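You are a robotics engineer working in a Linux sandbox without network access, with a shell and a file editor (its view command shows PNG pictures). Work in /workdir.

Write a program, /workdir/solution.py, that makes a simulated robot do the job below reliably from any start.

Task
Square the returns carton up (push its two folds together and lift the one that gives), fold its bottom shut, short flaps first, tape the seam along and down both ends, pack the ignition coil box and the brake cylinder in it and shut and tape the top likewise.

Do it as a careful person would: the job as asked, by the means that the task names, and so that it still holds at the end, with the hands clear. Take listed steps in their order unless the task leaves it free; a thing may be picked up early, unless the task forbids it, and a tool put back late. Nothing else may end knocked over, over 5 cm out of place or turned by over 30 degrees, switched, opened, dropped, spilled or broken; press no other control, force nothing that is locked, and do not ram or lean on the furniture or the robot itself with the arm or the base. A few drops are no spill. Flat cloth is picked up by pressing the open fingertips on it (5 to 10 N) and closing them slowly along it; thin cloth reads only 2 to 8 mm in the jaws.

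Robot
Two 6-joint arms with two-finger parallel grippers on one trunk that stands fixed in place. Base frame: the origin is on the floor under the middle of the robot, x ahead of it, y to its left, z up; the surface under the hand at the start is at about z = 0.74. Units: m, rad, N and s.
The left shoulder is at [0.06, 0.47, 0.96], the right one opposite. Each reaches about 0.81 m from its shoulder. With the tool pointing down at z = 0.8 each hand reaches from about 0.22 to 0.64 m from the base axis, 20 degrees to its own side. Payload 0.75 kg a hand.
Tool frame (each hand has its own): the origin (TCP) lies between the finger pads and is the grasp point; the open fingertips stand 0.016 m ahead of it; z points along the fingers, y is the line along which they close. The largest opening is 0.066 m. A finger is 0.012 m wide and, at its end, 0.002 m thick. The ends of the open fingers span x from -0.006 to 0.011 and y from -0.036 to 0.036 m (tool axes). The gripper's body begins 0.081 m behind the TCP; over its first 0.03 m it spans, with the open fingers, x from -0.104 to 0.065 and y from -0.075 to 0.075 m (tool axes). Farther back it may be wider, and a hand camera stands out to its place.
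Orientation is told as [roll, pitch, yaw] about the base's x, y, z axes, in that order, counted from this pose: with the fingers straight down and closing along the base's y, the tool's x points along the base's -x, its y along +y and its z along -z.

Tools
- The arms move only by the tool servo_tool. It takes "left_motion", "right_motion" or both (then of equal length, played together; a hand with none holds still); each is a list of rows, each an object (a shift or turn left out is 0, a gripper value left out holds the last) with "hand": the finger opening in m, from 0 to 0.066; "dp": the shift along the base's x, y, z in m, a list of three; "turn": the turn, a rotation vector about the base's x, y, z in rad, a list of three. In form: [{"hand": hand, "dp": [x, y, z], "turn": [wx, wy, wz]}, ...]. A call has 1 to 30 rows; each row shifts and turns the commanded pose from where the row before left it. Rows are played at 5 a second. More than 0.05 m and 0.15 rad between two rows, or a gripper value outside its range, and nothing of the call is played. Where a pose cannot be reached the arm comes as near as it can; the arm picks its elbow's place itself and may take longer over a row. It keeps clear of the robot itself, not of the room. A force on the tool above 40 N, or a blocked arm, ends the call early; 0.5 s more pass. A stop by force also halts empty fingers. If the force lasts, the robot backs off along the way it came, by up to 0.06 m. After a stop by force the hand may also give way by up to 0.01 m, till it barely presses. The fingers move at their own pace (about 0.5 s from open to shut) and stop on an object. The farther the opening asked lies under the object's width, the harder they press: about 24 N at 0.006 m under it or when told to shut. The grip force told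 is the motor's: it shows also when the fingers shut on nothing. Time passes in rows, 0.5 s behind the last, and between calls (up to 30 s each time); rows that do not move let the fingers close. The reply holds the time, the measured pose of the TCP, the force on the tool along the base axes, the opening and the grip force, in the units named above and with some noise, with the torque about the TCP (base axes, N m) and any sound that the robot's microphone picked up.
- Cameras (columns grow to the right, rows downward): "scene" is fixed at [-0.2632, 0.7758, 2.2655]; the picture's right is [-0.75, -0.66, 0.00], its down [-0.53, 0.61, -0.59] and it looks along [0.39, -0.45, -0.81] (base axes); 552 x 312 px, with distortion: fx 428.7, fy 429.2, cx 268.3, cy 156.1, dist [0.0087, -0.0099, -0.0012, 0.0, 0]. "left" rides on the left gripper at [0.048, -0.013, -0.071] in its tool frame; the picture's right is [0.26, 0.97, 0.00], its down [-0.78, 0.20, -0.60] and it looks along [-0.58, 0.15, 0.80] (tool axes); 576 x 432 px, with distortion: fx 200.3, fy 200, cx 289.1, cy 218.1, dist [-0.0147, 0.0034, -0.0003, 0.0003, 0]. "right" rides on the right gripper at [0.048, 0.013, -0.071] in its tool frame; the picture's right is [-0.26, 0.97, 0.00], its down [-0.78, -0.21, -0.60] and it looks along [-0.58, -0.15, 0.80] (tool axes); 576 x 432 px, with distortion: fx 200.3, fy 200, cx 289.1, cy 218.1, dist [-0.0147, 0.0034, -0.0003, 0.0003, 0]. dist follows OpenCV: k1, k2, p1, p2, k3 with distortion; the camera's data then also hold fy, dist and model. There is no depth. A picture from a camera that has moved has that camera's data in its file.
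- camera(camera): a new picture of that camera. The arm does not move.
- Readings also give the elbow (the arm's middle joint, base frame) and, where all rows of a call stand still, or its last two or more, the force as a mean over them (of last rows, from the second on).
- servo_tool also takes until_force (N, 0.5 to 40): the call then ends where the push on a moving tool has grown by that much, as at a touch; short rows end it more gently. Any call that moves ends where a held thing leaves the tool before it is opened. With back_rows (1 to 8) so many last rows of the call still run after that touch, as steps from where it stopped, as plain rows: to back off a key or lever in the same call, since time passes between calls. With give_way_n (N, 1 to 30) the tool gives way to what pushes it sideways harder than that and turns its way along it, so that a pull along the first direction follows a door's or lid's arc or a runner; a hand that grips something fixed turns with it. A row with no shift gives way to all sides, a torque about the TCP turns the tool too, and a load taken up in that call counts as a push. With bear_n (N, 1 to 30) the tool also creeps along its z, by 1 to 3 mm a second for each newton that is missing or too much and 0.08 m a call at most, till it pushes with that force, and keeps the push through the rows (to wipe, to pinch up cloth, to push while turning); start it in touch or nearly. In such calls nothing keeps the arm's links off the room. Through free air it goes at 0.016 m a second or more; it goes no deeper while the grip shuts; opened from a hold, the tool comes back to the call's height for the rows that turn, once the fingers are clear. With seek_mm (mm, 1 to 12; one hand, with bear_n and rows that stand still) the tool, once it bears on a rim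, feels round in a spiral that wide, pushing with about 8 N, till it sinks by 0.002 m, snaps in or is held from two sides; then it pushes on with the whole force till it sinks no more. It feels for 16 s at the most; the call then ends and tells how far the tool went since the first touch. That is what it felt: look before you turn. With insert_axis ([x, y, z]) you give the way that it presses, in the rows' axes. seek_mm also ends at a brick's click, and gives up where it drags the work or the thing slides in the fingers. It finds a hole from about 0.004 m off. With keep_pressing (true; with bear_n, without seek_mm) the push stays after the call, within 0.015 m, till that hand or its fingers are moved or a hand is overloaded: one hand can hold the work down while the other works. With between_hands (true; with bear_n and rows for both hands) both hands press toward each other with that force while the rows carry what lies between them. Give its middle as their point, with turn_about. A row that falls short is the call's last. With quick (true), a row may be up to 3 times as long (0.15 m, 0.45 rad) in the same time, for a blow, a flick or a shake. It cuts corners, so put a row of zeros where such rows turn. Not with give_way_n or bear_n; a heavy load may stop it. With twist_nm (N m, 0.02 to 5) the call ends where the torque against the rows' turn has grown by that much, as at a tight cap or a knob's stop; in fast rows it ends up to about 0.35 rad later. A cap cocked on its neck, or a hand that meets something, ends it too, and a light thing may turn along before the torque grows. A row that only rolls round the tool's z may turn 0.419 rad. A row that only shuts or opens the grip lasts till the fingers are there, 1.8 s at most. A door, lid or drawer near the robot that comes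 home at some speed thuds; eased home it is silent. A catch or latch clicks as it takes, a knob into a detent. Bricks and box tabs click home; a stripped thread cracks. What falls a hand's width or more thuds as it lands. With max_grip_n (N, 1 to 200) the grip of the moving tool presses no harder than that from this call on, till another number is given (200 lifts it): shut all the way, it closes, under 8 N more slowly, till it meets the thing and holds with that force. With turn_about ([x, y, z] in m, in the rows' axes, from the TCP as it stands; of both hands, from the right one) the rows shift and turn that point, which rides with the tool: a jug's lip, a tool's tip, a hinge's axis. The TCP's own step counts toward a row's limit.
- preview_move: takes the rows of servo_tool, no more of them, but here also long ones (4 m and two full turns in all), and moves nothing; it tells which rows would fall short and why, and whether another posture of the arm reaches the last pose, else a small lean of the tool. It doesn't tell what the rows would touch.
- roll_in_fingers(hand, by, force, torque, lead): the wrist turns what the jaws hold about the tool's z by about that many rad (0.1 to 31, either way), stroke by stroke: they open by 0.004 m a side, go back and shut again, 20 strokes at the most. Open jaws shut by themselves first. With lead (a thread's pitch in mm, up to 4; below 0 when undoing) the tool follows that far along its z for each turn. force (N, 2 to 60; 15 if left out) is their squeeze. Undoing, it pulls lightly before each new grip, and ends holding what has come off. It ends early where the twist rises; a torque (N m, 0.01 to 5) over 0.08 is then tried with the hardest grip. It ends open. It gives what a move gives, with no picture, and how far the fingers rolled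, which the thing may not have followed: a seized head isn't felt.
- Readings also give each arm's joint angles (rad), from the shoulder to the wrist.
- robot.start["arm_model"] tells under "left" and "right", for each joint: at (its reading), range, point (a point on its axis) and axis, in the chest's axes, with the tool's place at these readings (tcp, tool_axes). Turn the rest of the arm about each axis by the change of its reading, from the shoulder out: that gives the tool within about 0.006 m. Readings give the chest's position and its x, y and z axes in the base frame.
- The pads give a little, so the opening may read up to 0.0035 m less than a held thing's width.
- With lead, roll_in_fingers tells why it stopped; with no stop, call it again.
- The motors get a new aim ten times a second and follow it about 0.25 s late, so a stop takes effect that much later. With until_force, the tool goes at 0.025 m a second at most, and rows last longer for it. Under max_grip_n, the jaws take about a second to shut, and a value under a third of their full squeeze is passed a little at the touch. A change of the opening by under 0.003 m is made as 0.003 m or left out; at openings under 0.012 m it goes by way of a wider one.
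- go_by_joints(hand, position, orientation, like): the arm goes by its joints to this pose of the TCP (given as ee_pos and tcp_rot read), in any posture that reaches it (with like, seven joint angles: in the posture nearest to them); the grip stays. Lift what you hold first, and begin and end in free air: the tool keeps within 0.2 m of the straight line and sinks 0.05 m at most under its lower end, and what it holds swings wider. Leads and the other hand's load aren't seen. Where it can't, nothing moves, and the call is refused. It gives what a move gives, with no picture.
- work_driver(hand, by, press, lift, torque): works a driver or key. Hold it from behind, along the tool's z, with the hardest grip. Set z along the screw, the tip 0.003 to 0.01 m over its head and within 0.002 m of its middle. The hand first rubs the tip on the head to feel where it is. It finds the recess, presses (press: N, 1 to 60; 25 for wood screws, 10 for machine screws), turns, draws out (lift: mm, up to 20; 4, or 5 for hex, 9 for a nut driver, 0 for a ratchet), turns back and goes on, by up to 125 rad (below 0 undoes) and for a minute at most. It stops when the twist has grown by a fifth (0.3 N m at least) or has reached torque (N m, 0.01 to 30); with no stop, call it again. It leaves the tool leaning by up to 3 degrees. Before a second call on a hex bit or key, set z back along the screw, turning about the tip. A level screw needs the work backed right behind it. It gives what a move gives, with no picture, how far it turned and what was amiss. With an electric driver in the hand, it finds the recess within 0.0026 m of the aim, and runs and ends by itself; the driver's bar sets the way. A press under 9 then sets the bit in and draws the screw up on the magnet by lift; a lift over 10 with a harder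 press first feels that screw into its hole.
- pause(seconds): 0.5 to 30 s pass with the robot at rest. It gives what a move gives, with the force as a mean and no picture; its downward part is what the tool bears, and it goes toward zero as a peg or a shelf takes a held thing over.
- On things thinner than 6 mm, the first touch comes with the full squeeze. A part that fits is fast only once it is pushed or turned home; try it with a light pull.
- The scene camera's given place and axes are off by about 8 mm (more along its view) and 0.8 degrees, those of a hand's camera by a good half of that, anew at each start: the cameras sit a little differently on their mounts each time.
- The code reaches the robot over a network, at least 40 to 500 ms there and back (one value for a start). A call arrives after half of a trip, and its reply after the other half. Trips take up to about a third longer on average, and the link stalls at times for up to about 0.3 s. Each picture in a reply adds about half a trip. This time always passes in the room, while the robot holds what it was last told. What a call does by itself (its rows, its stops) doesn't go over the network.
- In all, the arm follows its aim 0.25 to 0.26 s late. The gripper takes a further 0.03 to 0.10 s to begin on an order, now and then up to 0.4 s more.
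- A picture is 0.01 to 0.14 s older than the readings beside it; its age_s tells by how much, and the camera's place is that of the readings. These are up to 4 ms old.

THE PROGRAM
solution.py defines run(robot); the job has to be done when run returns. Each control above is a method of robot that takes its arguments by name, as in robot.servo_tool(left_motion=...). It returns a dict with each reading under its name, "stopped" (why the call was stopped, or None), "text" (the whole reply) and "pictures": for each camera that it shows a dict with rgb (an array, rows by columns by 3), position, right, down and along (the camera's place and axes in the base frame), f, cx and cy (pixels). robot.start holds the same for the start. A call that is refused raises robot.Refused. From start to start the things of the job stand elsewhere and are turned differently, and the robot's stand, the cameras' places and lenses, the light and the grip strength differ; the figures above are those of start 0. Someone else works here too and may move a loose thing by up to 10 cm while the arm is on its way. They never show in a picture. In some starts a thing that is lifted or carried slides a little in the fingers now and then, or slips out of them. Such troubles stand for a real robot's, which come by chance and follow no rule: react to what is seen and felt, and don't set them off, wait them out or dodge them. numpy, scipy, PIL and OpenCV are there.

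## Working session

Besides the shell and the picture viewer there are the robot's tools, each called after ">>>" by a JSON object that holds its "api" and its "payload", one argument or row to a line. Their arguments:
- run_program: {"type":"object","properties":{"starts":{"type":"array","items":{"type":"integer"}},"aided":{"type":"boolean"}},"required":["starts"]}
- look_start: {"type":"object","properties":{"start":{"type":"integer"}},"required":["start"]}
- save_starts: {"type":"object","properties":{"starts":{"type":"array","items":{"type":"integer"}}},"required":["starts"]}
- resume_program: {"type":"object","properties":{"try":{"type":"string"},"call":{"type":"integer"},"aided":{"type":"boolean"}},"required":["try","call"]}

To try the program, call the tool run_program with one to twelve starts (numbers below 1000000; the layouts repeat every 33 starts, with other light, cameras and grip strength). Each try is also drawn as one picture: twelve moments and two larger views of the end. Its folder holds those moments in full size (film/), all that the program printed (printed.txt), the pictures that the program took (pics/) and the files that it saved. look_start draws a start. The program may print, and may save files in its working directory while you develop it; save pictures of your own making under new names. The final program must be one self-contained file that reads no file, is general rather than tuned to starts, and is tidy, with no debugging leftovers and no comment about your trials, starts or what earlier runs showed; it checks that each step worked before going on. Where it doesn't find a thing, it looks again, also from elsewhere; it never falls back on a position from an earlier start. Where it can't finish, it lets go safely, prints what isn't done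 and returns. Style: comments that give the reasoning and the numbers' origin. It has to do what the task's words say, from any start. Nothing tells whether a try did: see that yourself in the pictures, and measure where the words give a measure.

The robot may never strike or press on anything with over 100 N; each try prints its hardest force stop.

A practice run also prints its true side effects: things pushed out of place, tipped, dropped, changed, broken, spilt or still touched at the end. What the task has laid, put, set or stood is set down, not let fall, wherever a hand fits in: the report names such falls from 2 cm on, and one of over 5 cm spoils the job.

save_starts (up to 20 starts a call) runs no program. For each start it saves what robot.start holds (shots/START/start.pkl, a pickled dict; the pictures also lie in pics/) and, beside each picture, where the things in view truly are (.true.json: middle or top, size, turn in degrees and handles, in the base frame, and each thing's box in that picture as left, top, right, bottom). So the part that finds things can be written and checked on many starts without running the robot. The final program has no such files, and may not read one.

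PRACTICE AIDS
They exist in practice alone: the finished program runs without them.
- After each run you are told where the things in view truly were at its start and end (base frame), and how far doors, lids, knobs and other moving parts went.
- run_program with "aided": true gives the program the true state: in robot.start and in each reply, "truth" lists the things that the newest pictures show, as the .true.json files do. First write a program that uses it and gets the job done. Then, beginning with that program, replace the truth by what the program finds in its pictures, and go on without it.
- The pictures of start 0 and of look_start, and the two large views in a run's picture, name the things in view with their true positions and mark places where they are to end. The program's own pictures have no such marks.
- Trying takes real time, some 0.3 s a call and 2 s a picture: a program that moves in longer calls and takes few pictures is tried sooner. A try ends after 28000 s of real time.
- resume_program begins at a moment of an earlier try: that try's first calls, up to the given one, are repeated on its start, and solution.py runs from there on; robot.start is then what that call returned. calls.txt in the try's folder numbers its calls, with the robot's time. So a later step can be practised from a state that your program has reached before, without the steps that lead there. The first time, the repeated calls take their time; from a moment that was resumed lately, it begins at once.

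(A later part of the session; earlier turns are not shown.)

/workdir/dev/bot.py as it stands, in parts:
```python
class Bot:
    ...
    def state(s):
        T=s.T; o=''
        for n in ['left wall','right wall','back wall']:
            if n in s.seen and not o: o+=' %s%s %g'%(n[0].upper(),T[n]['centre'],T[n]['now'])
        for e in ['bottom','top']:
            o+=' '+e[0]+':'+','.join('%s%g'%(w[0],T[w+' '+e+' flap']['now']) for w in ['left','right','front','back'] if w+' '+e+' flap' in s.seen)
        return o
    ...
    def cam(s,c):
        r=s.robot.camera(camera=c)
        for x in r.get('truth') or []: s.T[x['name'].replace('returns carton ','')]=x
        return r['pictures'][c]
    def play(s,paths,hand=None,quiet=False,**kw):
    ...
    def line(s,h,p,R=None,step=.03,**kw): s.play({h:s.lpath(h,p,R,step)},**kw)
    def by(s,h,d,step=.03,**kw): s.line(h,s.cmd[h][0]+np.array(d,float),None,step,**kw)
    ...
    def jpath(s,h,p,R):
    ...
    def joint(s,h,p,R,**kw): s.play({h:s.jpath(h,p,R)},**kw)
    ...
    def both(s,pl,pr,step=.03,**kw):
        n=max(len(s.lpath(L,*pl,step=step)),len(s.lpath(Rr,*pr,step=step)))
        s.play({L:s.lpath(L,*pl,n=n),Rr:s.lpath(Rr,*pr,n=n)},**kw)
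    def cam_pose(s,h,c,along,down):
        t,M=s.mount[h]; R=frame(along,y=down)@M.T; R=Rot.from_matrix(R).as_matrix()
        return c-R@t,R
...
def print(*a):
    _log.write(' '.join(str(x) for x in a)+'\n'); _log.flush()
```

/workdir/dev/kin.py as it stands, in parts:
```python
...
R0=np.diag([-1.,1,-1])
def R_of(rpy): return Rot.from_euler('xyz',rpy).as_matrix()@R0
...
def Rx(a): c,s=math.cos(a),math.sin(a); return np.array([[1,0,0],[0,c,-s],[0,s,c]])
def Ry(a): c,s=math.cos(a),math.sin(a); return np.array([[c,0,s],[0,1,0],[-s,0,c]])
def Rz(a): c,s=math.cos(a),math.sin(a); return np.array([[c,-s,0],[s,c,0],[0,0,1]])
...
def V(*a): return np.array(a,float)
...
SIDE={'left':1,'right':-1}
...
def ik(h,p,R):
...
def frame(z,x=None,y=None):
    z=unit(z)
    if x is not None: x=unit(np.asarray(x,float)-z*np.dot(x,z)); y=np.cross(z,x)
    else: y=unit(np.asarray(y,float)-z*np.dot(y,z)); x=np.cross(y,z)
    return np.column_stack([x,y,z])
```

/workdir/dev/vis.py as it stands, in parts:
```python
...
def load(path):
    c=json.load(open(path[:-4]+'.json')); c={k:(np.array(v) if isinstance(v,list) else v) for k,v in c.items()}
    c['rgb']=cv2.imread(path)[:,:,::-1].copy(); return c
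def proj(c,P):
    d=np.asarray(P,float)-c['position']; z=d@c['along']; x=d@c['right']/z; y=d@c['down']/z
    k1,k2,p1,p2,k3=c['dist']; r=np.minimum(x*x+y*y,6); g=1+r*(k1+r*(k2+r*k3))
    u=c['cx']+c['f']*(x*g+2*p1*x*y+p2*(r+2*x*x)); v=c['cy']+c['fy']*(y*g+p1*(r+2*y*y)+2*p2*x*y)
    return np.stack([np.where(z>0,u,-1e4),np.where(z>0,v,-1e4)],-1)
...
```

View /workdir/view/a.png

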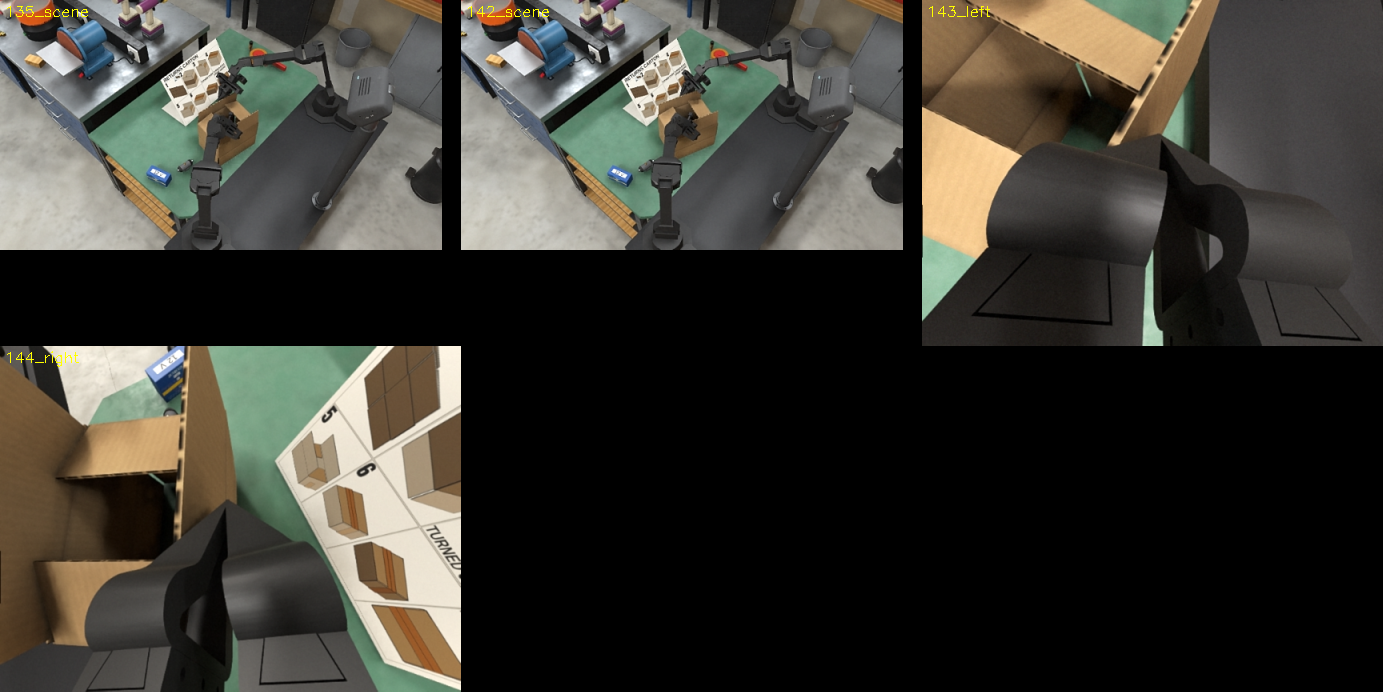

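```bash
cd /workdir
cat > dev/t19.py <<'E'
TIP=.016
def RP(p,sx=-1):
    p=np.radians(p); return frame(V(np.cos(p),0,-np.sin(p)),x=sx*V(np.sin(p),0,np.cos(p)))
def run(robot):
    b=Bot(robot)
    b.cam('scene')
    c=np.array(b.T['inside']['top']); yaw=np.radians(b.T['inside']['yaw']+90)
    Rb=Rz(yaw)
    def at(h,a,r):
        s=SIDE[h]; a=np.radians(a); R=Rb@Rx(-s*np.radians(20))@RP(70)
        tip=c+Rb@V(.025,s*(.122-r*np.sin(a)+.004*np.cos(a)),r*np.cos(a)+.004*np.sin(a))
        return tip-R[:,2]*TIP,R
    def go(aa,r=.055):
        for a in aa: b.both(at(L,a,r),at(Rr,a,r),step=.01,quiet=True)
        print(b.state())
    go([40])
    for k,t in enumerate([0,0,0,10,30,90]):
        go([90,115,135,148])
        for i in range(0,t,30): robot.pause(seconds=min(30,t))
        go([120,80,40]); robot.pause(seconds=3); go([40]); print('held',t)
E
cat dev/kin.py dev/bot.py dev/t19.py > solution.py
```

```text
(no output)
```

>>> {"api": "resume_program", "payload": {
  "try": "031_start0",
  "call": 100,
  "aided": true
}}

```text
start 0: the program ran to its end; ended at 377 s after 61 calls; force stops 0; side effects: none; picture: runs/033_start0/film.png
truly, at the start (base frame, m): returns carton middle [0.352, -0.065, 0.742], turned -90.0 degrees; ignition coil box middle [0.461, 0.373, 0.767], turned -166.0 degrees; returns carton inside top [0.307, -0.065, 0.828], turned -90.0 degrees; brake cylinder middle [0.409, 0.245, 0.763], turned 80.0 degrees; returns carton left wall middle [0.352, -0.03, 0.749], turned to 2.0 degrees (shut 90.0, open 0.0); returns carton left bottom flap middle [0.262, -0.03, 0.749], turned to 0.0 degrees (shut 90.0, open 0.0); returns carton front bottom flap middle [0.258, -0.065, 0.742], turned to 0.0 degrees (shut 90.0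, open 0.0); returns carton left top flap middle [0.442, -0.03, 0.749], turned to 0.0 degrees (shut 90.0, open 0.0); returns carton front top flap middle [0.446, -0.065, 0.742], turned to 0.0 degrees (shut 90.0, open 0.0); returns carton back wall middle [0.352, -0.235, 0.752], turned to 178.0 degrees (shut 90.0, open 0.0); returns carton back bottom flap middle [0.258, -0.235, 0.752], turned to 0.0 degrees (shut 90.0, open 0.0); returns carton back top flap middle [0.446, -0.235, 0.752], turned to 0.0 degrees (shut 90.0, open 0.0); carton leaflet middle [0.682, -0.15, 0.873], turned -90.0 degrees
truly, at the end (base frame, m): returns carton middle [0.252, 0.018, 0.876], turned -92.0 degrees; ignition coil box middle [0.461, 0.373, 0.767], turned -166.0 degrees; returns carton inside top [0.339, 0.016, 0.921], turned -92.0 degrees; brake cylinder middle [0.409, 0.245, 0.763], turned 80.0 degrees; returns carton left bottom flap middle [0.34, 0.092, 0.931], turned to 79.5 degrees (shut 90.0, open 0.0); returns carton right bottom flap middle [0.338, -0.067, 0.932], turned to 78.0 degrees (shut 90.0, open 0.0); returns carton left wall middle [0.342, 0.134, 0.876], turned to 87.7 degrees (shut 90.0, open 0.0); returns carton right wall middle [0.335, -0.109, 0.876], turned to 87.7 degrees (shut 90.0, open 0.0); returns carton back bottom flap middle [0.426, 0.006, 0.97], turned to -0.8 degrees (shut 90.0, open 0.0); returns carton front bottom flap middle [0.252, 0.018, 0.97], turned to 0.0 degrees (shut 90.0, open 0.0); returns carton back wall middle [0.425, 0.006, 0.876], turned to 92.3 degrees (shut 90.0, open 0.0); returns carton left top flap middle [0.342, 0.134, 0.787], turned to 0.0 degrees (shut 90.0, open 0.0); returns carton right top flap middle [0.335, -0.109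, 0.787], turned to -0.0 degrees (shut 90.0, open 0.0); returns carton back top flap middle [0.425, 0.006, 0.783], turned to 0.7 degrees (shut 90.0, open 0.0); returns carton front top flap middle [0.253, 0.018, 0.783], turned to 1.0 degrees (shut 90.0, open 0.0); carton leaflet middle [0.682, -0.15, 0.873], turned -90.0 degrees
truly, parts that move: returns carton left wall turns from 90 (shut) to 0 (open) degrees: 2 at the start, 2 to 89.2 on the way, 87.7 at the end; returns carton left bottom flap turns from 90 (shut) to 0 (open) degrees: 0 at the start, 0 to 132.5 on the way, 79.5 at the end; returns carton front bottom flap turns from 90 (shut) to 0 (open) degrees: 0 at the start, 0 to 0 on the way, 0 at the end; returns carton left top flap turns from 90 (shut) to 0 (open) degrees: 0 at the start, 0 to 0 on the way, 0 at the end; returns carton front top flap turns from 90 (shut) to 0 (open) degrees: 0 at the start, 0 to 2.3 on the way, 1 at the end; returns carton back wall turns from 90 (shut) to 0 (open) degrees: 178 at the start, 90.8 to 178 on the way, 92.3 at the end; returns carton back bottom flap turns from 90 (shut) to 0 (open) degrees: 0 at the start, -0.9 to 0 on the way, -0.8 at the end; returns carton back top flap turns from 90 (shut) to 0 (open) degrees: 0 at the start, -0.4 to 0.7 on the way, 0.7 at the end
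```

```bash
cd /workdir && cat runs/033*/log.txt | sed 's/ L\[[^]]*\]/ W/'
```

```text
 W 89.2 b:l73,r70.4,f0,b-0.9 t:l0,r-0,f1.6,b0
 W 87.7 b:l132.2,r129.9,f0,b-0.9 t:l0,r-0,f2.1,b-0.3
 W 87.7 b:l75.1,r72.5,f0,b-0.9 t:l0,r-0,f1.5,b0.2
 W 87.7 b:l75.1,r72.5,f0,b-0.9 t:l0,r-0,f1.5,b0.2
held 0
 W 87.7 b:l132.3,r129.9,f0,b-0.9 t:l0,r-0,f1.7,b0
 W 87.7 b:l76.4,r73.9,f0,b-0.9 t:l0,r-0,f1.3,b0.5
 W 87.7 b:l76.4,r73.9,f0,b-0.9 t:l0,r-0,f1.3,b0.5
held 0
 W 87.7 b:l132.4,r129.9,f0,b-0.9 t:l0,r-0,f2,b-0.1
 W 87.7 b:l77.3,r75,f0,b-0.9 t:l0,r-0,f1.4,b0.6
 W 87.7 b:l77.3,r75,f0,b-0.9 t:l0,r-0,f1.4,b0.6
held 0
 W 87.7 b:l132.4,r129.9,f0,b-0.9 t:l0,r-0,f1.8,b0.1
 W 87.7 b:l79.3,r77.8,f0,b-0.9 t:l0,r-0,f1.5,b0.4
 W 87.7 b:l79.3,r77.8,f0,b-0.9 t:l0,r-0,f1.5,b0.4
held 10
 W 87.7 b:l132.3,r130,f0,b-0.9 t:l0,r-0,f1.8,b0.2
 W 87.7 b:l79.4,r78,f0,b-0.9 t:l0,r-0,f1.5,b0.4
 W 87.7 b:l79.4,r78,f0,b-0.9 t:l0,r-0,f1.5,b0.4
held 30
 W 87.7 b:l132.5,r129.9,f0,b-0.8 t:l0,r-0,f1.5,b0.4
 W 87.7 b:l79.5,r78,f0,b-0.8 t:l0,r-0,f1,b0.7
 W 87.7 b:l79.5,r78,f0,b-0.8 t:l0,r-0,f1,b0.7
held 90
```

```bash
cd /workdir
cat > dev/t20.py <<'E'
def run(robot):
    b=Bot(robot); b.verbose=False
    # left hand looks at the right gripper from a fixed place
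    c=V(.36,.24,1.1); p,R=b.cam_pose(L,c,V(0,-1,0),V(0,0,-1)); print(ik(L,p,R))
    b.line(Rr,V(.36,-.1,1.03),R_of([0,0,0]))
    b.joint(L,p,R)
    for yaw in (0,90):
        b.line(Rr,V(.36,-.02,1.03),R_of([0,0,np.radians(yaw)])); b.cam('left')
    b.line(Rr,V(.36,.03,1.1),frame(V(0,1,0),x=V(0,0,1))); b.cam('left')
E
cat dev/kin.py dev/bot.py dev/t20.py > solution.py
```

```text
(no output)
```

>>> {"api": "run_program", "payload": {
  "starts": [0],
  "aided": true
}}

```text
start 0: the program ran to its end; ended at 11 s after 8 calls; force stops 0; side effects: none; picture: runs/034_start0/film.png
truly, at the start (base frame, m): returns carton middle [0.352, -0.065, 0.742], turned -90.0 degrees; ignition coil box middle [0.461, 0.373, 0.767], turned -166.0 degrees; returns carton inside top [0.307, -0.065, 0.828], turned -90.0 degrees; brake cylinder middle [0.409, 0.245, 0.763], turned 80.0 degrees; returns carton left wall middle [0.352, -0.03, 0.749], turned to 2.0 degrees (shut 90.0, open 0.0); returns carton left bottom flap middle [0.262, -0.03, 0.749], turned to 0.0 degrees (shut 90.0, open 0.0); returns carton front bottom flap middle [0.258, -0.065, 0.742], turned to 0.0 degrees (shut 90.0, open 0.0); returns carton left top flap middle [0.442, -0.03, 0.749], turned to 0.0 degrees (shut 90.0, open 0.0); returns carton front top flap middle [0.446, -0.065, 0.742], turned to 0.0 degrees (shut 90.0, open 0.0); returns carton back wall middle [0.352, -0.235, 0.752], turned to 178.0 degrees (shut 90.0, open 0.0); returns carton back bottom flap middle [0.258, -0.235, 0.752], turned to 0.0 degrees (shut 90.0, open 0.0); returns carton back top flap middle [0.446, -0.235, 0.752], turned to 0.0 degrees (shut 90.0, open 0.0); carton leaflet middle [0.682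, -0.15, 0.873], turned -90.0 degrees
truly, at the end (base frame, m): ignition coil box middle [0.461, 0.373, 0.767], turned -166.0 degrees; returns carton inside top [0.307, -0.065, 0.828], turned -90.0 degrees; brake cylinder middle [0.409, 0.245, 0.763], turned 80.0 degrees; returns carton left wall middle [0.352, -0.03, 0.749], turned to 2.0 degrees (shut 90.0, open 0.0); returns carton left top flap middle [0.442, -0.03, 0.749], turned to 0.0 degrees (shut 90.0, open 0.0); returns carton left bottom flap middle [0.262, -0.03, 0.749], turned to 0.0 degrees (shut 90.0, open 0.0); returns carton front top flap middle [0.446, -0.065, 0.742], turned to 0.0 degrees (shut 90.0, open 0.0); returns carton front bottom flap middle [0.258, -0.065, 0.742], turned to 0.0 degrees (shut 90.0, open 0.0); returns carton back wall middle [0.352, -0.235, 0.752], turned to 178.0 degrees (shut 90.0, open 0.0); returns carton back top flap middle [0.446, -0.235, 0.752], turned to 0.0 degrees (shut 90.0, open 0.0); returns carton back bottom flap middle [0.258, -0.235, 0.752], turned to 0.0 degrees (shut 90.0, open 0.0); carton leaflet middle [0.682, -0.15, 0.873], turned -90.0 degrees
truly, parts that move: returns carton left wall turns from 90 (shut) to 0 (open) degrees: 2 at the start, 2 to 2 on the way, 2 at the end; returns carton left bottom flap turns from 90 (shut) to 0 (open) degrees: 0 at the start, 0 to 0 on the way, 0 at the end; returns carton front bottom flap turns from 90 (shut) to 0 (open) degrees: 0 at the start, 0 to 0 on the way, 0 at the end; returns carton left top flap turns from 90 (shut) to 0 (open) degrees: 0 at the start, 0 to 0 on the way, 0 at the end; returns carton front top flap turns from 90 (shut) to 0 (open) degrees: 0 at the start, 0 to 0 on the way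, 0 at the end; returns carton back wall turns from 90 (shut) to 0 (open) degrees: 178 at the start, 178 to 178 on the way, 178 at the end; returns carton back bottom flap turns from 90 (shut) to 0 (open) degrees: 0 at the start, 0 to 0 on the way, 0 at the end; returns carton back top flap turns from 90 (shut) to 0 (open) degrees: 0 at the start, 0 to 0 on the way, 0 at the end
```

```bash
cd /workdir && cat runs/034*/log.txt; ls runs/034*/pics
```

```text
[array([0.4807, 0.3431, 2.1512, 2.316 , 1.8256, 0.3274]), array([ 0.4807,  0.3431,  2.1512, -0.8256, -1.8256, -2.8142])]
t1 r [ 0.362 -0.096  1.023] e[ 2  4 -7] F[ 8 11  2] w0.066
t5 l [0.359 0.151 1.105] e[-1 -2  2] F[1 0 2] w0.066
t7 r [ 0.359 -0.021  1.03 ] e[-1 -1  0] F[-5 -8 -3] w0.066
t10 r [ 0.359 -0.02   1.031] e[-1 -1  1] F[-3 -5 -2] w0.066
t11 r [ 0.358 -0.021  1.03 ] e[ -2 -51 -70] F[-3 -4 -1] w0.066
000_left.json
000_left.png
000_right.json
000_right.png
000_scene.json
000_scene.png
005_left.json
005_left.png
007_left.json
007_left.png
010_left.json
010_left.png
```

```bash
cd /workdir && cat > dev/col.py <<'E'
"""Offline clearance model: gripper as sampled convex lumps, carton as boxes."""
from kin import *
from scipy.spatial import cKDTree
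import itertools
def hexa(a,b):
    """lump between two rectangles (x0,x1,y0,y1,z)"""
    return np.array([[r[i],r[j],r[4]] for r in (a,b) for i in (0,1) for j in (2,3)])
def lumps(w,h='right'):
    o={}
    for s in (1,-1):
        y=lambda t0,t1:(s*(w/2+t0),s*(w/2+t1))
        o['tip%+d'%s]=hexa((-.006,.007,*y(0,.002),.016),(-.009,.010,*y(0,.006),.006))
        o['fin%+d'%s]=hexa((-.009,.010,*y(0,.006),.006),(-.027,.027,*y(.003,.026),-.047))
        o['base%+d'%s]=hexa((-.027,.027,*y(.003,.026),-.047),(-.027,.027,*y(-.003,.022),-.081))
    o['rail']=hexa((-.022,.03,-.075,.075,-.081),(-.022,.03,-.075,.075,-.111))
    o['motor']=hexa((-.035,.04,-.035,.035,-.09),(-.035,.04,-.035,.035,-.20))
    o['mount']=hexa((-.104,0,-.025,.025,-.10),(-.104,0,-.025,.025,-.14))
    c=-.013*SIDE[h]
    o['cam']=hexa((.03,.068,c-.022,c+.022,-.066),(.03,.075,c-.022,c+.022,-.11))
    return o
_g=np.array([(a,b,c) for a,b,c in itertools.product(np.linspace(0,1,13),repeat=3) if min(a,b,c)==0 or max(a,b,c)==1])
_W=np.stack([(_g[:,0] if k&4 else 1-_g[:,0])*(_g[:,1] if k&2 else 1-_g[:,1])*(_g[:,2] if k&1 else 1-_g[:,2]) for k in range(8)],1)
def cloud(h,p,R,w,arm=True):
    o={k:(_W@v)@R.T+p for k,v in lumps(w,h).items()}
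    return o
def boxd(P,c,R,half):
    q=np.abs((P-c)@R)-half; return np.linalg.norm(np.maximum(q,0),axis=1)+np.minimum(q.max(1),0)
def carton(c,yaw=0,ang=(0,0,0,0)):
    """standing carton, c = middle of its mouth at the short hinges; ang = left,right,near,far in degrees"""
    Rb=Rz(yaw); o={}
    for n,d,a,hl,off,dz in (('l',V(0,1,0),ang[0],.082,.122,0),('r',V(0,-1,0),ang[1],.082,.122,0),('n',V(-1,0,0),ang[2],.119,.087,.004),('f',V(1,0,0),ang[3],.119,.087,.004)):
        a=np.radians(a); e=np.cross(V(0,0,1),d); u=V(0,0,1)*np.cos(a)-d*np.sin(a); hinge=d*off+V(0,0,dz)
        o['flap '+n]=(c+Rb@(hinge+u*.0425),Rb@np.column_stack([e,u,np.cross(e,u)]),V(hl,.0425,.002))
        o['wall '+n]=(c+Rb@(hinge-V(0,0,.047+dz)),Rb@np.column_stack([e,V(0,0,1),d]),V(hl+.003,.047+dz,.002))
    return o
ROOM={'table':(V(.5,0,.64),np.eye(3),V(1,1,.1)),'platform':(V(-.1,0,.815),np.eye(3),V(.285,.6,.035))}
def clear(cl,obs,lim=.015):
    o=[]
    for n,bx in obs.items():
        for k,P in cl.items():
            d=boxd(P,*bx).min()
            if d<lim: o.append('%s~%s %d'%(k,n,round(d*1000)))
    return o
def hands(a,b):
    best=(9,)
    for k,P in a.items():
        t=cKDTree(P)
        for m,Q in b.items():
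            d=t.query(Q)[0].min()
            if d<best[0]: best=(d,k,m)
    return '%s~%s %d'%(best[1],best[2],round(best[0]*1000))
E
cat > dev/a.py <<'E'
from col import *
from vis import *
ims=[]
for f,p,yaw in (('005',V(.359,-.021,1.03),0),('007',V(.359,-.02,1.031),90)):
    c=load('../runs/034_start0/pics/%s_left.png'%f); im=cv2.resize(c['rgb'][:,:,::-1],None,fx=3,fy=3,interpolation=cv2.INTER_CUBIC)
    im=(255*(im/255.)**.5).astype(np.uint8)
    R=R_of([0,0,np.radians(yaw)])
    for k,v in lumps(.066).items():
        uv=proj(c,v@R.T+p)*3+1
        for i in range(8):
            for m in (1,2,4):
                if not i&m: cv2.line(im,tuple(uv[i].astype(int)),tuple(uv[i|m].astype(int)),(0,255,0),1)
    ims.append(im[250:950,500:1200])
cv2.imwrite('../view/a.png',np.hstack(ims))
E
cd dev && python3 a.py
```

```text
(no output)
```

View /workdir/view/a.png

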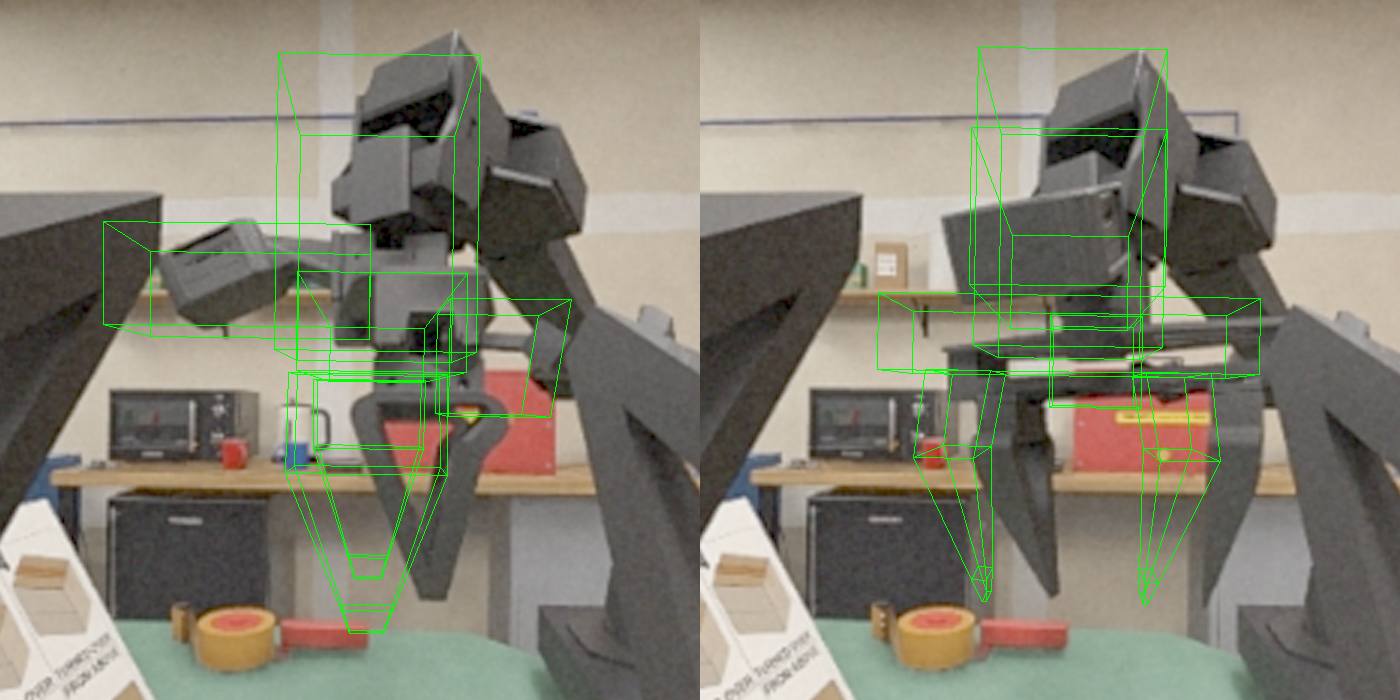

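```bash
cd /workdir && sed -i "s/o\['mount'\]=.*/o['mount']=hexa((-.09,0,-.032,.032,-.098),(-.104,0,-.032,.032,-.145))/; s/o\['cam'\]=.*/o['cam']=hexa((.035,.065,c-.015,c+.015,-.072),(.03,.065,c-.015,c+.015,-.11))/; s/-.022,.03,-.075/-.022,.022,-.075/g; s/(-.035,.04,-.035,.035,-.09),(-.035,.04,-.035,.035,-.20)/(-.03,.03,-.033,.033,-.09),(-.035,.035,-.035,.035,-.20)/" dev/col.py
cat > dev/a.py <<'E'
from col import *
np.set_printoptions(suppress=True,precision=2,linewidth=200)
c=V(.337,.008,.9237); d=np.radians
for yaw in (0,180):
 for pit in (0,10,20):
  for phi in (25,):
   for x in (0,.015,.03,.045):
    # mount raised by pit
    R=Rx(d(phi))@Rz(d(yaw))@Ry(d(-pit))@R0
    tip1=c+V(x,.058,-.002); s=np.sign(R[1,1]); p=tip1-R@V(0,s*.034,.016)
    cl=cloud('right',p,R,.066); o={}
    for a in (0,15,30,45,55): o['n%d'%a]=carton(c,0,(95,95,a,0))['flap n']
    o['f']=carton(c)['flap f']; o['r']=carton(c,0,(95,95,0,0))['flap r']
    print(yaw,pit,phi,x,len(ik('right',p,R)),clear(cl,o,.012))
E
cd dev && python3 a.py
```

```text
0 0 25 0 2 ['cam~n15 -2', 'cam~n30 -2', 'fin+1~n45 -1', 'base+1~n45 -1', 'base-1~n45 2', 'rail~n45 3', 'motor~n45 1', 'cam~n45 3', 'fin+1~n55 -2', 'base+1~n55 2', 'base-1~n55 -2', 'rail~n55 -2', 'motor~n55 11', 'mount~f -1', 'fin-1~r 5']
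0 0 25 0.015 2 ['cam~n30 -2', 'motor~n45 11', 'cam~n45 -1', 'fin+1~n55 6', 'base+1~n55 6', 'base-1~n55 4', 'rail~n55 9', 'motor~n55 12', 'cam~n55 8', 'mount~f -1', 'fin-1~r 5']
0 0 25 0.03 2 ['cam~n30 8', 'cam~n45 -1', 'cam~n55 8', 'mount~f 0', 'fin-1~r 5']
0 0 25 0.045 2 ['cam~n45 5', 'cam~n55 8', 'motor~f 9', 'mount~f 1', 'fin-1~r 5']
0 10 25 0 1 ['cam~n0 -1', 'motor~n15 9', 'cam~n15 -2', 'base+1~n30 0', 'base-1~n30 11', 'rail~n30 0', 'motor~n30 -2', 'cam~n30 -2', 'fin+1~n45 -2', 'base+1~n45 -2', 'base-1~n45 -2', 'rail~n45 -2', 'motor~n45 -2', 'mount~n45 11', 'cam~n45 8', 'fin+1~n55 -2', 'base+1~n55 0', 'base-1~n55 -2', 'rail~n55 -2', 'motor~n55 10', 'fin-1~r 3']
0 10 25 0.015 2 ['cam~n15 -2', 'motor~n30 6', 'cam~n30 -2', 'fin+1~n45 4', 'base+1~n45 1', 'base-1~n45 5', 'rail~n45 -2', 'motor~n45 -2', 'cam~n45 -2', 'fin+1~n55 -2', 'base+1~n55 -1', 'base-1~n55 -2', 'rail~n55 -2', 'motor~n55 8', 'cam~n55 10', 'mount~f 1', 'fin-1~r 3']
0 10 25 0.03 2 ['cam~n15 7', 'cam~n30 -2', 'rail~n45 12', 'motor~n45 7', 'cam~n45 -2', 'fin+1~n55 9', 'base+1~n55 8', 'base-1~n55 3', 'rail~n55 5', 'motor~n55 5', 'cam~n55 2', 'mount~f 1', 'fin-1~r 3']
0 10 25 0.045 2 ['cam~n30 4', 'cam~n45 -2', 'cam~n55 0', 'mount~f 1', 'fin-1~r 3']
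0 20 25 0 2 ['motor~n0 3', 'cam~n0 -2', 'base+1~n15 6', 'rail~n15 -1', 'motor~n15 -2', 'cam~n15 -2', 'fin+1~n30 8', 'base+1~n30 -2', 'base-1~n30 2', 'rail~n30 -2', 'motor~n30 -2', 'mount~n30 0', 'cam~n30 -1', 'fin+1~n45 -2', 'base+1~n45 -2', 'base-1~n45 -2', 'rail~n45 -2', 'motor~n45 -1', 'mount~n45 5', 'cam~n45 11', 'fin+1~n55 -2', 'base+1~n55 0', 'base-1~n55 -2', 'rail~n55 -2', 'motor~n55 11', 'fin-1~r 1', 'base-1~r 8']
0 20 25 0.015 2 ['cam~n0 -2', 'motor~n15 0', 'cam~n15 -2', 'base+1~n30 0', 'rail~n30 -2', 'motor~n30 -2', 'cam~n30 -2', 'fin+1~n45 2', 'base+1~n45 -2', 'base-1~n45 0', 'rail~n45 -2', 'motor~n45 -2', 'mount~n45 4', 'cam~n45 1', 'fin+1~n55 -2', 'base+1~n55 -2', 'base-1~n55 -2', 'rail~n55 -2', 'motor~n55 6', 'cam~n55 11', 'fin-1~r 1', 'base-1~r 8']
0 20 25 0.03 2 ['cam~n0 11', 'motor~n15 11', 'cam~n15 -2', 'rail~n30 9', 'motor~n30 -2', 'cam~n30 -2', 'base+1~n45 1', 'base-1~n45 10', 'rail~n45 -2', 'motor~n45 -2', 'cam~n45 -2', 'fin+1~n55 0', 'base+1~n55 -2', 'base-1~n55 -2', 'rail~n55 -2', 'motor~n55 2', 'cam~n55 2', 'mount~f 11', 'fin-1~r 1', 'base-1~r 8']
0 20 25 0.045 2 ['cam~n15 5', 'motor~n30 10', 'cam~n30 -2', 'rail~n45 6', 'motor~n45 2', 'cam~n45 -2', 'base+1~n55 10', 'base-1~n55 6', 'rail~n55 -1', 'motor~n55 -1', 'cam~n55 -2', 'mount~f 4', 'fin-1~r 1', 'base-1~r 8']
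180 0 25 0 2 ['mount~n0 -1', 'mount~n15 -2', 'mount~n30 -1', 'base+1~n45 2', 'fin-1~n45 -1', 'base-1~n45 -1', 'rail~n45 3', 'motor~n45 1', 'mount~n45 8', 'base+1~n55 -2', 'fin-1~n55 -2', 'base-1~n55 2', 'rail~n55 -2', 'motor~n55 11', 'fin+1~r 5']
180 0 25 0.015 2 ['mount~n0 5', 'mount~n15 -2', 'mount~n30 -1', 'motor~n45 11', 'mount~n45 8', 'base+1~n55 4', 'fin-1~n55 6', 'base-1~n55 6', 'rail~n55 9', 'motor~n55 12', 'cam~f 5', 'fin+1~r 5']
180 0 25 0.03 2 ['mount~n15 0', 'mount~n30 -1', 'mount~n45 8', 'cam~f -2', 'fin+1~r 5']
180 0 25 0.045 2 ['mount~n30 -1', 'mount~n45 8', 'motor~f 9', 'cam~f -2', 'fin+1~r 5']
180 10 25 0 2 ['mount~n15 2', 'mount~n30 4', 'fin-1~n45 10', 'base-1~n45 10', 'base+1~n55 5', 'fin-1~n55 2', 'base-1~n55 6', 'rail~n55 11', 'cam~f -1', 'fin+1~r 3']
180 10 25 0.015 2 ['mount~n15 9', 'mount~n30 6', 'cam~f -2', 'fin+1~r 3']
180 10 25 0.03 2 ['mount~n30 10', 'base+1~f 12', 'base-1~f 12', 'rail~f 11', 'motor~f 1', 'cam~f -2', 'fin+1~r 3']
180 10 25 0.045 2 ['fin+1~f 2', 'base+1~f -2', 'fin-1~f 2', 'base-1~f -2', 'rail~f -2', 'motor~f -2', 'cam~f 6', 'fin+1~r 3']
180 20 25 0 2 ['fin-1~n55 12', 'motor~f 3', 'cam~f -2', 'fin+1~r 1', 'base+1~r 8']
180 20 25 0.015 2 ['base+1~f 11', 'base-1~f 11', 'rail~f 6', 'motor~f -1', 'cam~f -2', 'fin+1~r 1', 'base+1~r 8']
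180 20 25 0.03 2 ['fin+1~f 8', 'base+1~f -2', 'fin-1~f 8', 'base-1~f -2', 'rail~f -2', 'motor~f -2', 'mount~f 7', 'cam~f 4', 'fin+1~r 1', 'base+1~r 8']
180 20 25 0.045 2 ['fin+1~f -1', 'base+1~f -2', 'fin-1~f -1', 'base-1~f -2', 'rail~f -2', 'motor~f -1', 'mount~f -2', 'fin+1~r 1', 'base+1~r 11']
```

```bash
cd /workdir && cat > dev/a.py <<'E'
from col import *
np.set_printoptions(suppress=True,precision=2,linewidth=200)
c=V(.337,.008,.9237); d=np.radians; Z=V(0,0,1)
def RT(h,e,lean=0): return Ry(d(lean))@frame(V(0,-SIDE[h]*np.cos(d(e)),-np.sin(d(e))),x=Z)
for pit in (10,20):
   for x in (0,-.015,-.03):
    phi=25
    R=Rx(d(-phi))@Ry(d(-pit))@R0
    tip1=c+V(x,-.058,-.002); p=tip1-R@V(0,-.034,.016)
    cl=cloud('left',p,R,.066); o={}
    for a in (0,15,30,45,55): o['f%d'%a]=carton(c,0,(95,95,0,a))['flap f']
    for a in (-30,-45): o['n%d'%a]=carton(c,0,(95,95,a,a))['flap n']
    print(pit,x,len(ik('left',p,R)),clear(cl,o,.012))
    for e,lean,y in ((40,0,-.03),(30,0,-.03),(35,15,-.03),(30,0,-.06)):
      s=''
      for a in (-30,0,30,55):
        Rr=RT('right',e,lean); tip=c+V(.087-.07*np.sin(d(a))+.004,y,.004+.07*np.cos(d(a))); pr=tip-Rr[:,2]*.016
        s+=' | %d %s'%(len(ik('right',pr,Rr)),hands(cl,cloud('right',pr,Rr,0)))
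      print('      ',e,lean,y,s)
E
cd dev && python3 a.py
```

```text
10 0 2 ['mount~f15 2', 'mount~f30 4', 'fin-1~f45 10', 'base-1~f45 10', 'base+1~f55 5', 'fin-1~f55 2', 'base-1~f55 6', 'rail~f55 11']
       40 0 -0.03  | 2 mount~fin-1 61 | 2 mount~fin-1 40 | 2 fin-1~fin-1 29 | 2 fin-1~fin-1 4
       30 0 -0.03  | 2 mount~fin-1 66 | 2 mount~fin-1 44 | 2 fin-1~fin-1 28 | 2 fin-1~fin-1 4
       35 15 -0.03  | 2 mount~fin-1 69 | 2 mount~fin-1 43 | 2 fin-1~fin-1 30 | 2 fin-1~fin-1 10
       30 0 -0.06  | 2 mount~fin-1 87 | 2 mount~tip-1 67 | 2 fin-1~tip-1 37 | 2 fin-1~tip-1 17
10 -0.015 1 ['mount~f15 9', 'mount~f30 6']
       40 0 -0.03  | 2 mount~fin-1 72 | 2 mount~fin-1 47 | 2 mount~fin-1 41 | 2 fin-1~fin-1 17
       30 0 -0.03  | 2 mount~fin-1 77 | 2 mount~fin-1 50 | 2 fin-1~fin-1 42 | 2 fin-1~fin-1 18
       35 15 -0.03  | 2 mount~fin-1 81 | 2 mount~fin-1 52 | 2 mount~fin-1 43 | 2 fin-1~fin-1 24
       30 0 -0.06  | 2 mount~fin-1 97 | 2 mount~tip-1 73 | 2 fin-1~fin-1 51 | 2 fin-1~fin-1 30
10 -0.03 1 ['mount~f30 10', 'cam~n-30 2']
       40 0 -0.03  | 2 mount~fin-1 84 | 2 mount~fin-1 56 | 2 mount~fin-1 43 | 2 fin-1~fin-1 31
       30 0 -0.03  | 2 mount~fin-1 88 | 2 mount~fin-1 60 | 2 mount~fin-1 48 | 2 fin-1~fin-1 32
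       35 15 -0.03  | 2 mount~fin-1 94 | 2 mount~fin-1 63 | 2 mount~fin-1 46 | 2 fin-1~fin-1 39
       30 0 -0.06  | 2 mount~fin-1 107 | 2 mount~tip-1 81 | 2 fin-1~fin-1 65 | 2 fin-1~fin-1 42
20 0 2 ['fin-1~f55 12', 'cam~n-30 11']
       40 0 -0.03  | 2 mount~fin-1 82 | 2 mount~fin-1 57 | 2 fin-1~fin-1 40 | 2 fin-1~fin-1 14
       30 0 -0.03  | 2 rail~rail 85 | 2 mount~fin-1 62 | 2 fin-1~fin-1 39 | 2 fin-1~fin-1 15
       35 15 -0.03  | 2 mount~fin-1 92 | 2 mount~fin-1 63 | 2 fin-1~fin-1 42 | 2 fin-1~fin-1 20
       30 0 -0.06  | 2 rail~rail 105 | 2 fin-1~fin-1 83 | 2 fin-1~fin-1 48 | 2 fin-1~tip-1 26
20 -0.015 2 ['cam~n-30 -2', 'cam~n-45 8']
       40 0 -0.03  | 2 mount~fin-1 93 | 2 mount~fin-1 66 | 2 rail~rail 52 | 2 fin-1~fin-1 28
       30 0 -0.03  | 2 rail~rail 97 | 2 mount~fin-1 71 | 2 fin-1~fin-1 53 | 2 fin-1~fin-1 29
       35 15 -0.03  | 2 mount~fin-1 105 | 2 mount~fin-1 74 | 2 fin-1~fin-1 56 | 2 fin-1~fin-1 34
       30 0 -0.06  | 2 rail~rail 115 | 2 mount~tip-1 92 | 2 fin-1~fin-1 62 | 2 fin-1~fin-1 39
20 -0.03 2 ['fin+1~n-30 8', 'base+1~n-30 8', 'cam~n-30 -2', 'fin+1~n-45 9', 'base+1~n-45 8', 'cam~n-45 -2']
       40 0 -0.03  | 2 mount~rail 101 | 2 mount~fin-1 77 | 2 mount~fin-1 58 | 2 rail~rail 41
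       30 0 -0.03  | 2 fin-1~rail 108 | 2 mount~fin-1 82 | 2 rail~rail 61 | 2 fin-1~fin-1 43
       35 15 -0.03  | 2 mount~fin-1 118 | 2 mount~fin-1 86 | 2 mount~fin-1 64 | 2 fin-1~fin-1 48
       30 0 -0.06  | 2 rail~rail 126 | 2 mount~fin-1 101 | 2 fin-1~fin-1 76 | 2 fin-1~fin-1 53
```

```bash
cd /workdir && cat > dev/t21.py <<'E'
TIP=.016
Z=V(0,0,1); d=np.radians
def run(robot):
    b=Bot(robot)
    b.cam('scene')
    def box():
        global c,Rb
        c=np.array(b.T['inside']['top'])+V(0,0,.003); Rb=Rz(d(b.T['inside']['yaw']+90))
    box()
    def RT(h,e): return Rb@frame(V(0,-SIDE[h]*np.cos(d(e)),-np.sin(d(e))),x=Z)
    def at(h,s,a,r,y=0,e=55,off=.004,lead=0):
        a=d(a); R=RT(h,e)
        tip=c+Rb@V(s*(.087-r*np.sin(a)+off*np.cos(a)-lead),y,.004+r*np.cos(a)+off*np.sin(a))
        return tip-R[:,2]*TIP,R
    def pr(): print('      ',b.box()[:40])
    b.play({h:b.jpath(h,*at(h,-SIDE[h],12,.13)) for h in SIDE},hand={L:0,Rr:0})
    b.both(at(L,-1,22,.07),at(Rr,1,22,.07))
    for a in [0,-20,-40,-60,-75,-85]:
        b.both(at(L,-1,a,.06,off=-.004),at(Rr,1,a,.06,off=-.004),step=.008); pr()
    robot.pause(seconds=4)
    b.both(at(L,-1,-30,.06),at(Rr,1,-30,.06),step=.01)
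    b.both(at(L,-1,-20,.15),at(Rr,1,-20,.15)); pr()
    b.cam('scene'); box()
    b.line(Rr,*at(Rr,1,-55,.14,-.03,40))
    R=Rb@Rx(d(-25))@Ry(d(-18))@R0
    def hold(z): return c+Rb@V(-.01,-.058,z)-R@V(0,-.034,.016),R
    b.joint(L,*hold(.12),hand={L:.066})
    for z in (.05,.02,.005,-.005,-.012): b.line(L,*hold(z),step=.01)
    pr(); b.cam('scene'); b.cam('left')
    b.line(Rr,*at(Rr,1,-70,.11,-.03,40))
    b.line(Rr,*at(Rr,1,-65,.07,-.03,40))
    for a in [-40,-20,0,15,30,45,58]:
        b.line(Rr,*at(Rr,1,a,.07,-.03,40),step=.008); pr()
    b.cam('scene')
    b.by(L,(-.03,.03,.12)); pr()
    for a in [70,80,90,97]:
        b.line(Rr,*at(Rr,1,a,.06,-.05,40),step=.008); pr()
    b.cam('scene')
E
cat dev/kin.py dev/bot.py dev/t21.py > solution.py
```

```text
(no output)
```

>>> {"api": "resume_program", "payload": {
  "try": "031_start0",
  "call": 100,
  "aided": true
}}

```text
start 0: the program ran to its end; ended at 211 s after 38 calls; force stops 1, the hardest at 40 N; side effects: returns back bottom is still touched; picture: runs/035_start0/film.png
truly, at the start (base frame, m): returns carton middle [0.352, -0.065, 0.742], turned -90.0 degrees; ignition coil box middle [0.461, 0.373, 0.767], turned -166.0 degrees; returns carton inside top [0.307, -0.065, 0.828], turned -90.0 degrees; brake cylinder middle [0.409, 0.245, 0.763], turned 80.0 degrees; returns carton left wall middle [0.352, -0.03, 0.749], turned to 2.0 degrees (shut 90.0, open 0.0); returns carton left bottom flap middle [0.262, -0.03, 0.749], turned to 0.0 degrees (shut 90.0, open 0.0); returns carton front bottom flap middle [0.258, -0.065, 0.742], turned to 0.0 degrees (shut 90.0, open 0.0); returns carton left top flap middle [0.442, -0.03, 0.749], turned to 0.0 degrees (shut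 90.0, open 0.0); returns carton front top flap middle [0.446, -0.065, 0.742], turned to 0.0 degrees (shut 90.0, open 0.0); returns carton back wall middle [0.352, -0.235, 0.752], turned to 178.0 degrees (shut 90.0, open 0.0); returns carton back bottom flap middle [0.258, -0.235, 0.752], turned to 0.0 degrees (shut 90.0, open 0.0); returns carton back top flap middle [0.446, -0.235, 0.752], turned to 0.0 degrees (shut 90.0, open 0.0); carton leaflet middle [0.682, -0.15, 0.873], turned -90.0 degrees
truly, at the end (base frame, m): returns carton middle [0.204, 0.043, 0.881], turned -102.0 degrees; ignition coil box middle [0.461, 0.373, 0.767], turned -166.0 degrees; returns carton inside top [0.288, 0.024, 0.926], turned -102.0 degrees; brake cylinder middle [0.409, 0.245, 0.763], turned 80.0 degrees; returns carton back bottom flap middle [0.368, 0.005, 0.975], turned to 6.5 degrees (shut 90.0, open 0.0); returns carton left bottom flap middle [0.304, 0.102, 0.944], turned to 73.0 degrees (shut 90.0, open 0.0); returns carton back wall middle [0.374, 0.008, 0.881], turned to 90.2 degrees (shut 90.0, open 0.0); returns carton right bottom flap middle [0.272, -0.057, 0.939], turned to 70.4 degrees (shut 90.0, open 0.0); returns carton front bottom flap middle [0.181, 0.044, 0.969], turned to -31.2 degrees (shut 90.0, open 0.0); returns carton left wall middle [0.313, 0.145, 0.887], turned to 89.8 degrees (shut 90.0, open 0.0); returns carton right wall middle [0.264, -0.094, 0.876], turned to 89.8 degrees (shut 90.0, open 0.0); returns carton back top flap middle [0.377, 0.011, 0.788], turned to -3.7 degrees (shut 90.0, open 0.0); returns carton right top flap middle [0.265, -0.09, 0.786], turned to -0.0 degrees (shut 90.0, open 0.0); returns carton left top flap middle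 [0.314, 0.149, 0.797], turned to 0.0 degrees (shut 90.0, open 0.0); returns carton front top flap middle [0.207, 0.047, 0.788], turned to 3.9 degrees (shut 90.0, open 0.0); carton leaflet middle [0.682, -0.15, 0.873], turned -90.0 degrees
truly, parts that move: returns carton left wall turns from 90 (shut) to 0 (open) degrees: 2 at the start, 2 to 92.2 on the way, 89.8 at the end; returns carton left bottom flap turns from 90 (shut) to 0 (open) degrees: 0 at the start, 0 to 106.2 on the way, 73 at the end; returns carton front bottom flap turns from 90 (shut) to 0 (open) degrees: 0 at the start, -58.3 to 0 on the way, -31.2 at the end; returns carton left top flap turns from 90 (shut) to 0 (open) degrees: 0 at the start, 0 to 0 on the way, 0 at the end; returns carton front top flap turns from 90 (shut) to 0 (open) degrees: 0 at the start, 0 to 5.9 on the way, 3.9 at the end; returns carton back wall turns from 90 (shut) to 0 (open) degrees: 178 at the start, 87.8 to 178 on the way, 90.2 at the end; returns carton back bottom flap turns from 90 (shut) to 0 (open) degrees: 0 at the start, -57.4 to 7.5 on the way, 6.5 at the end; returns carton back top flap turns from 90 (shut) to 0 (open) degrees: 0 at the start, -7.3 to 0.4 on the way, -3.7 at the end
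```

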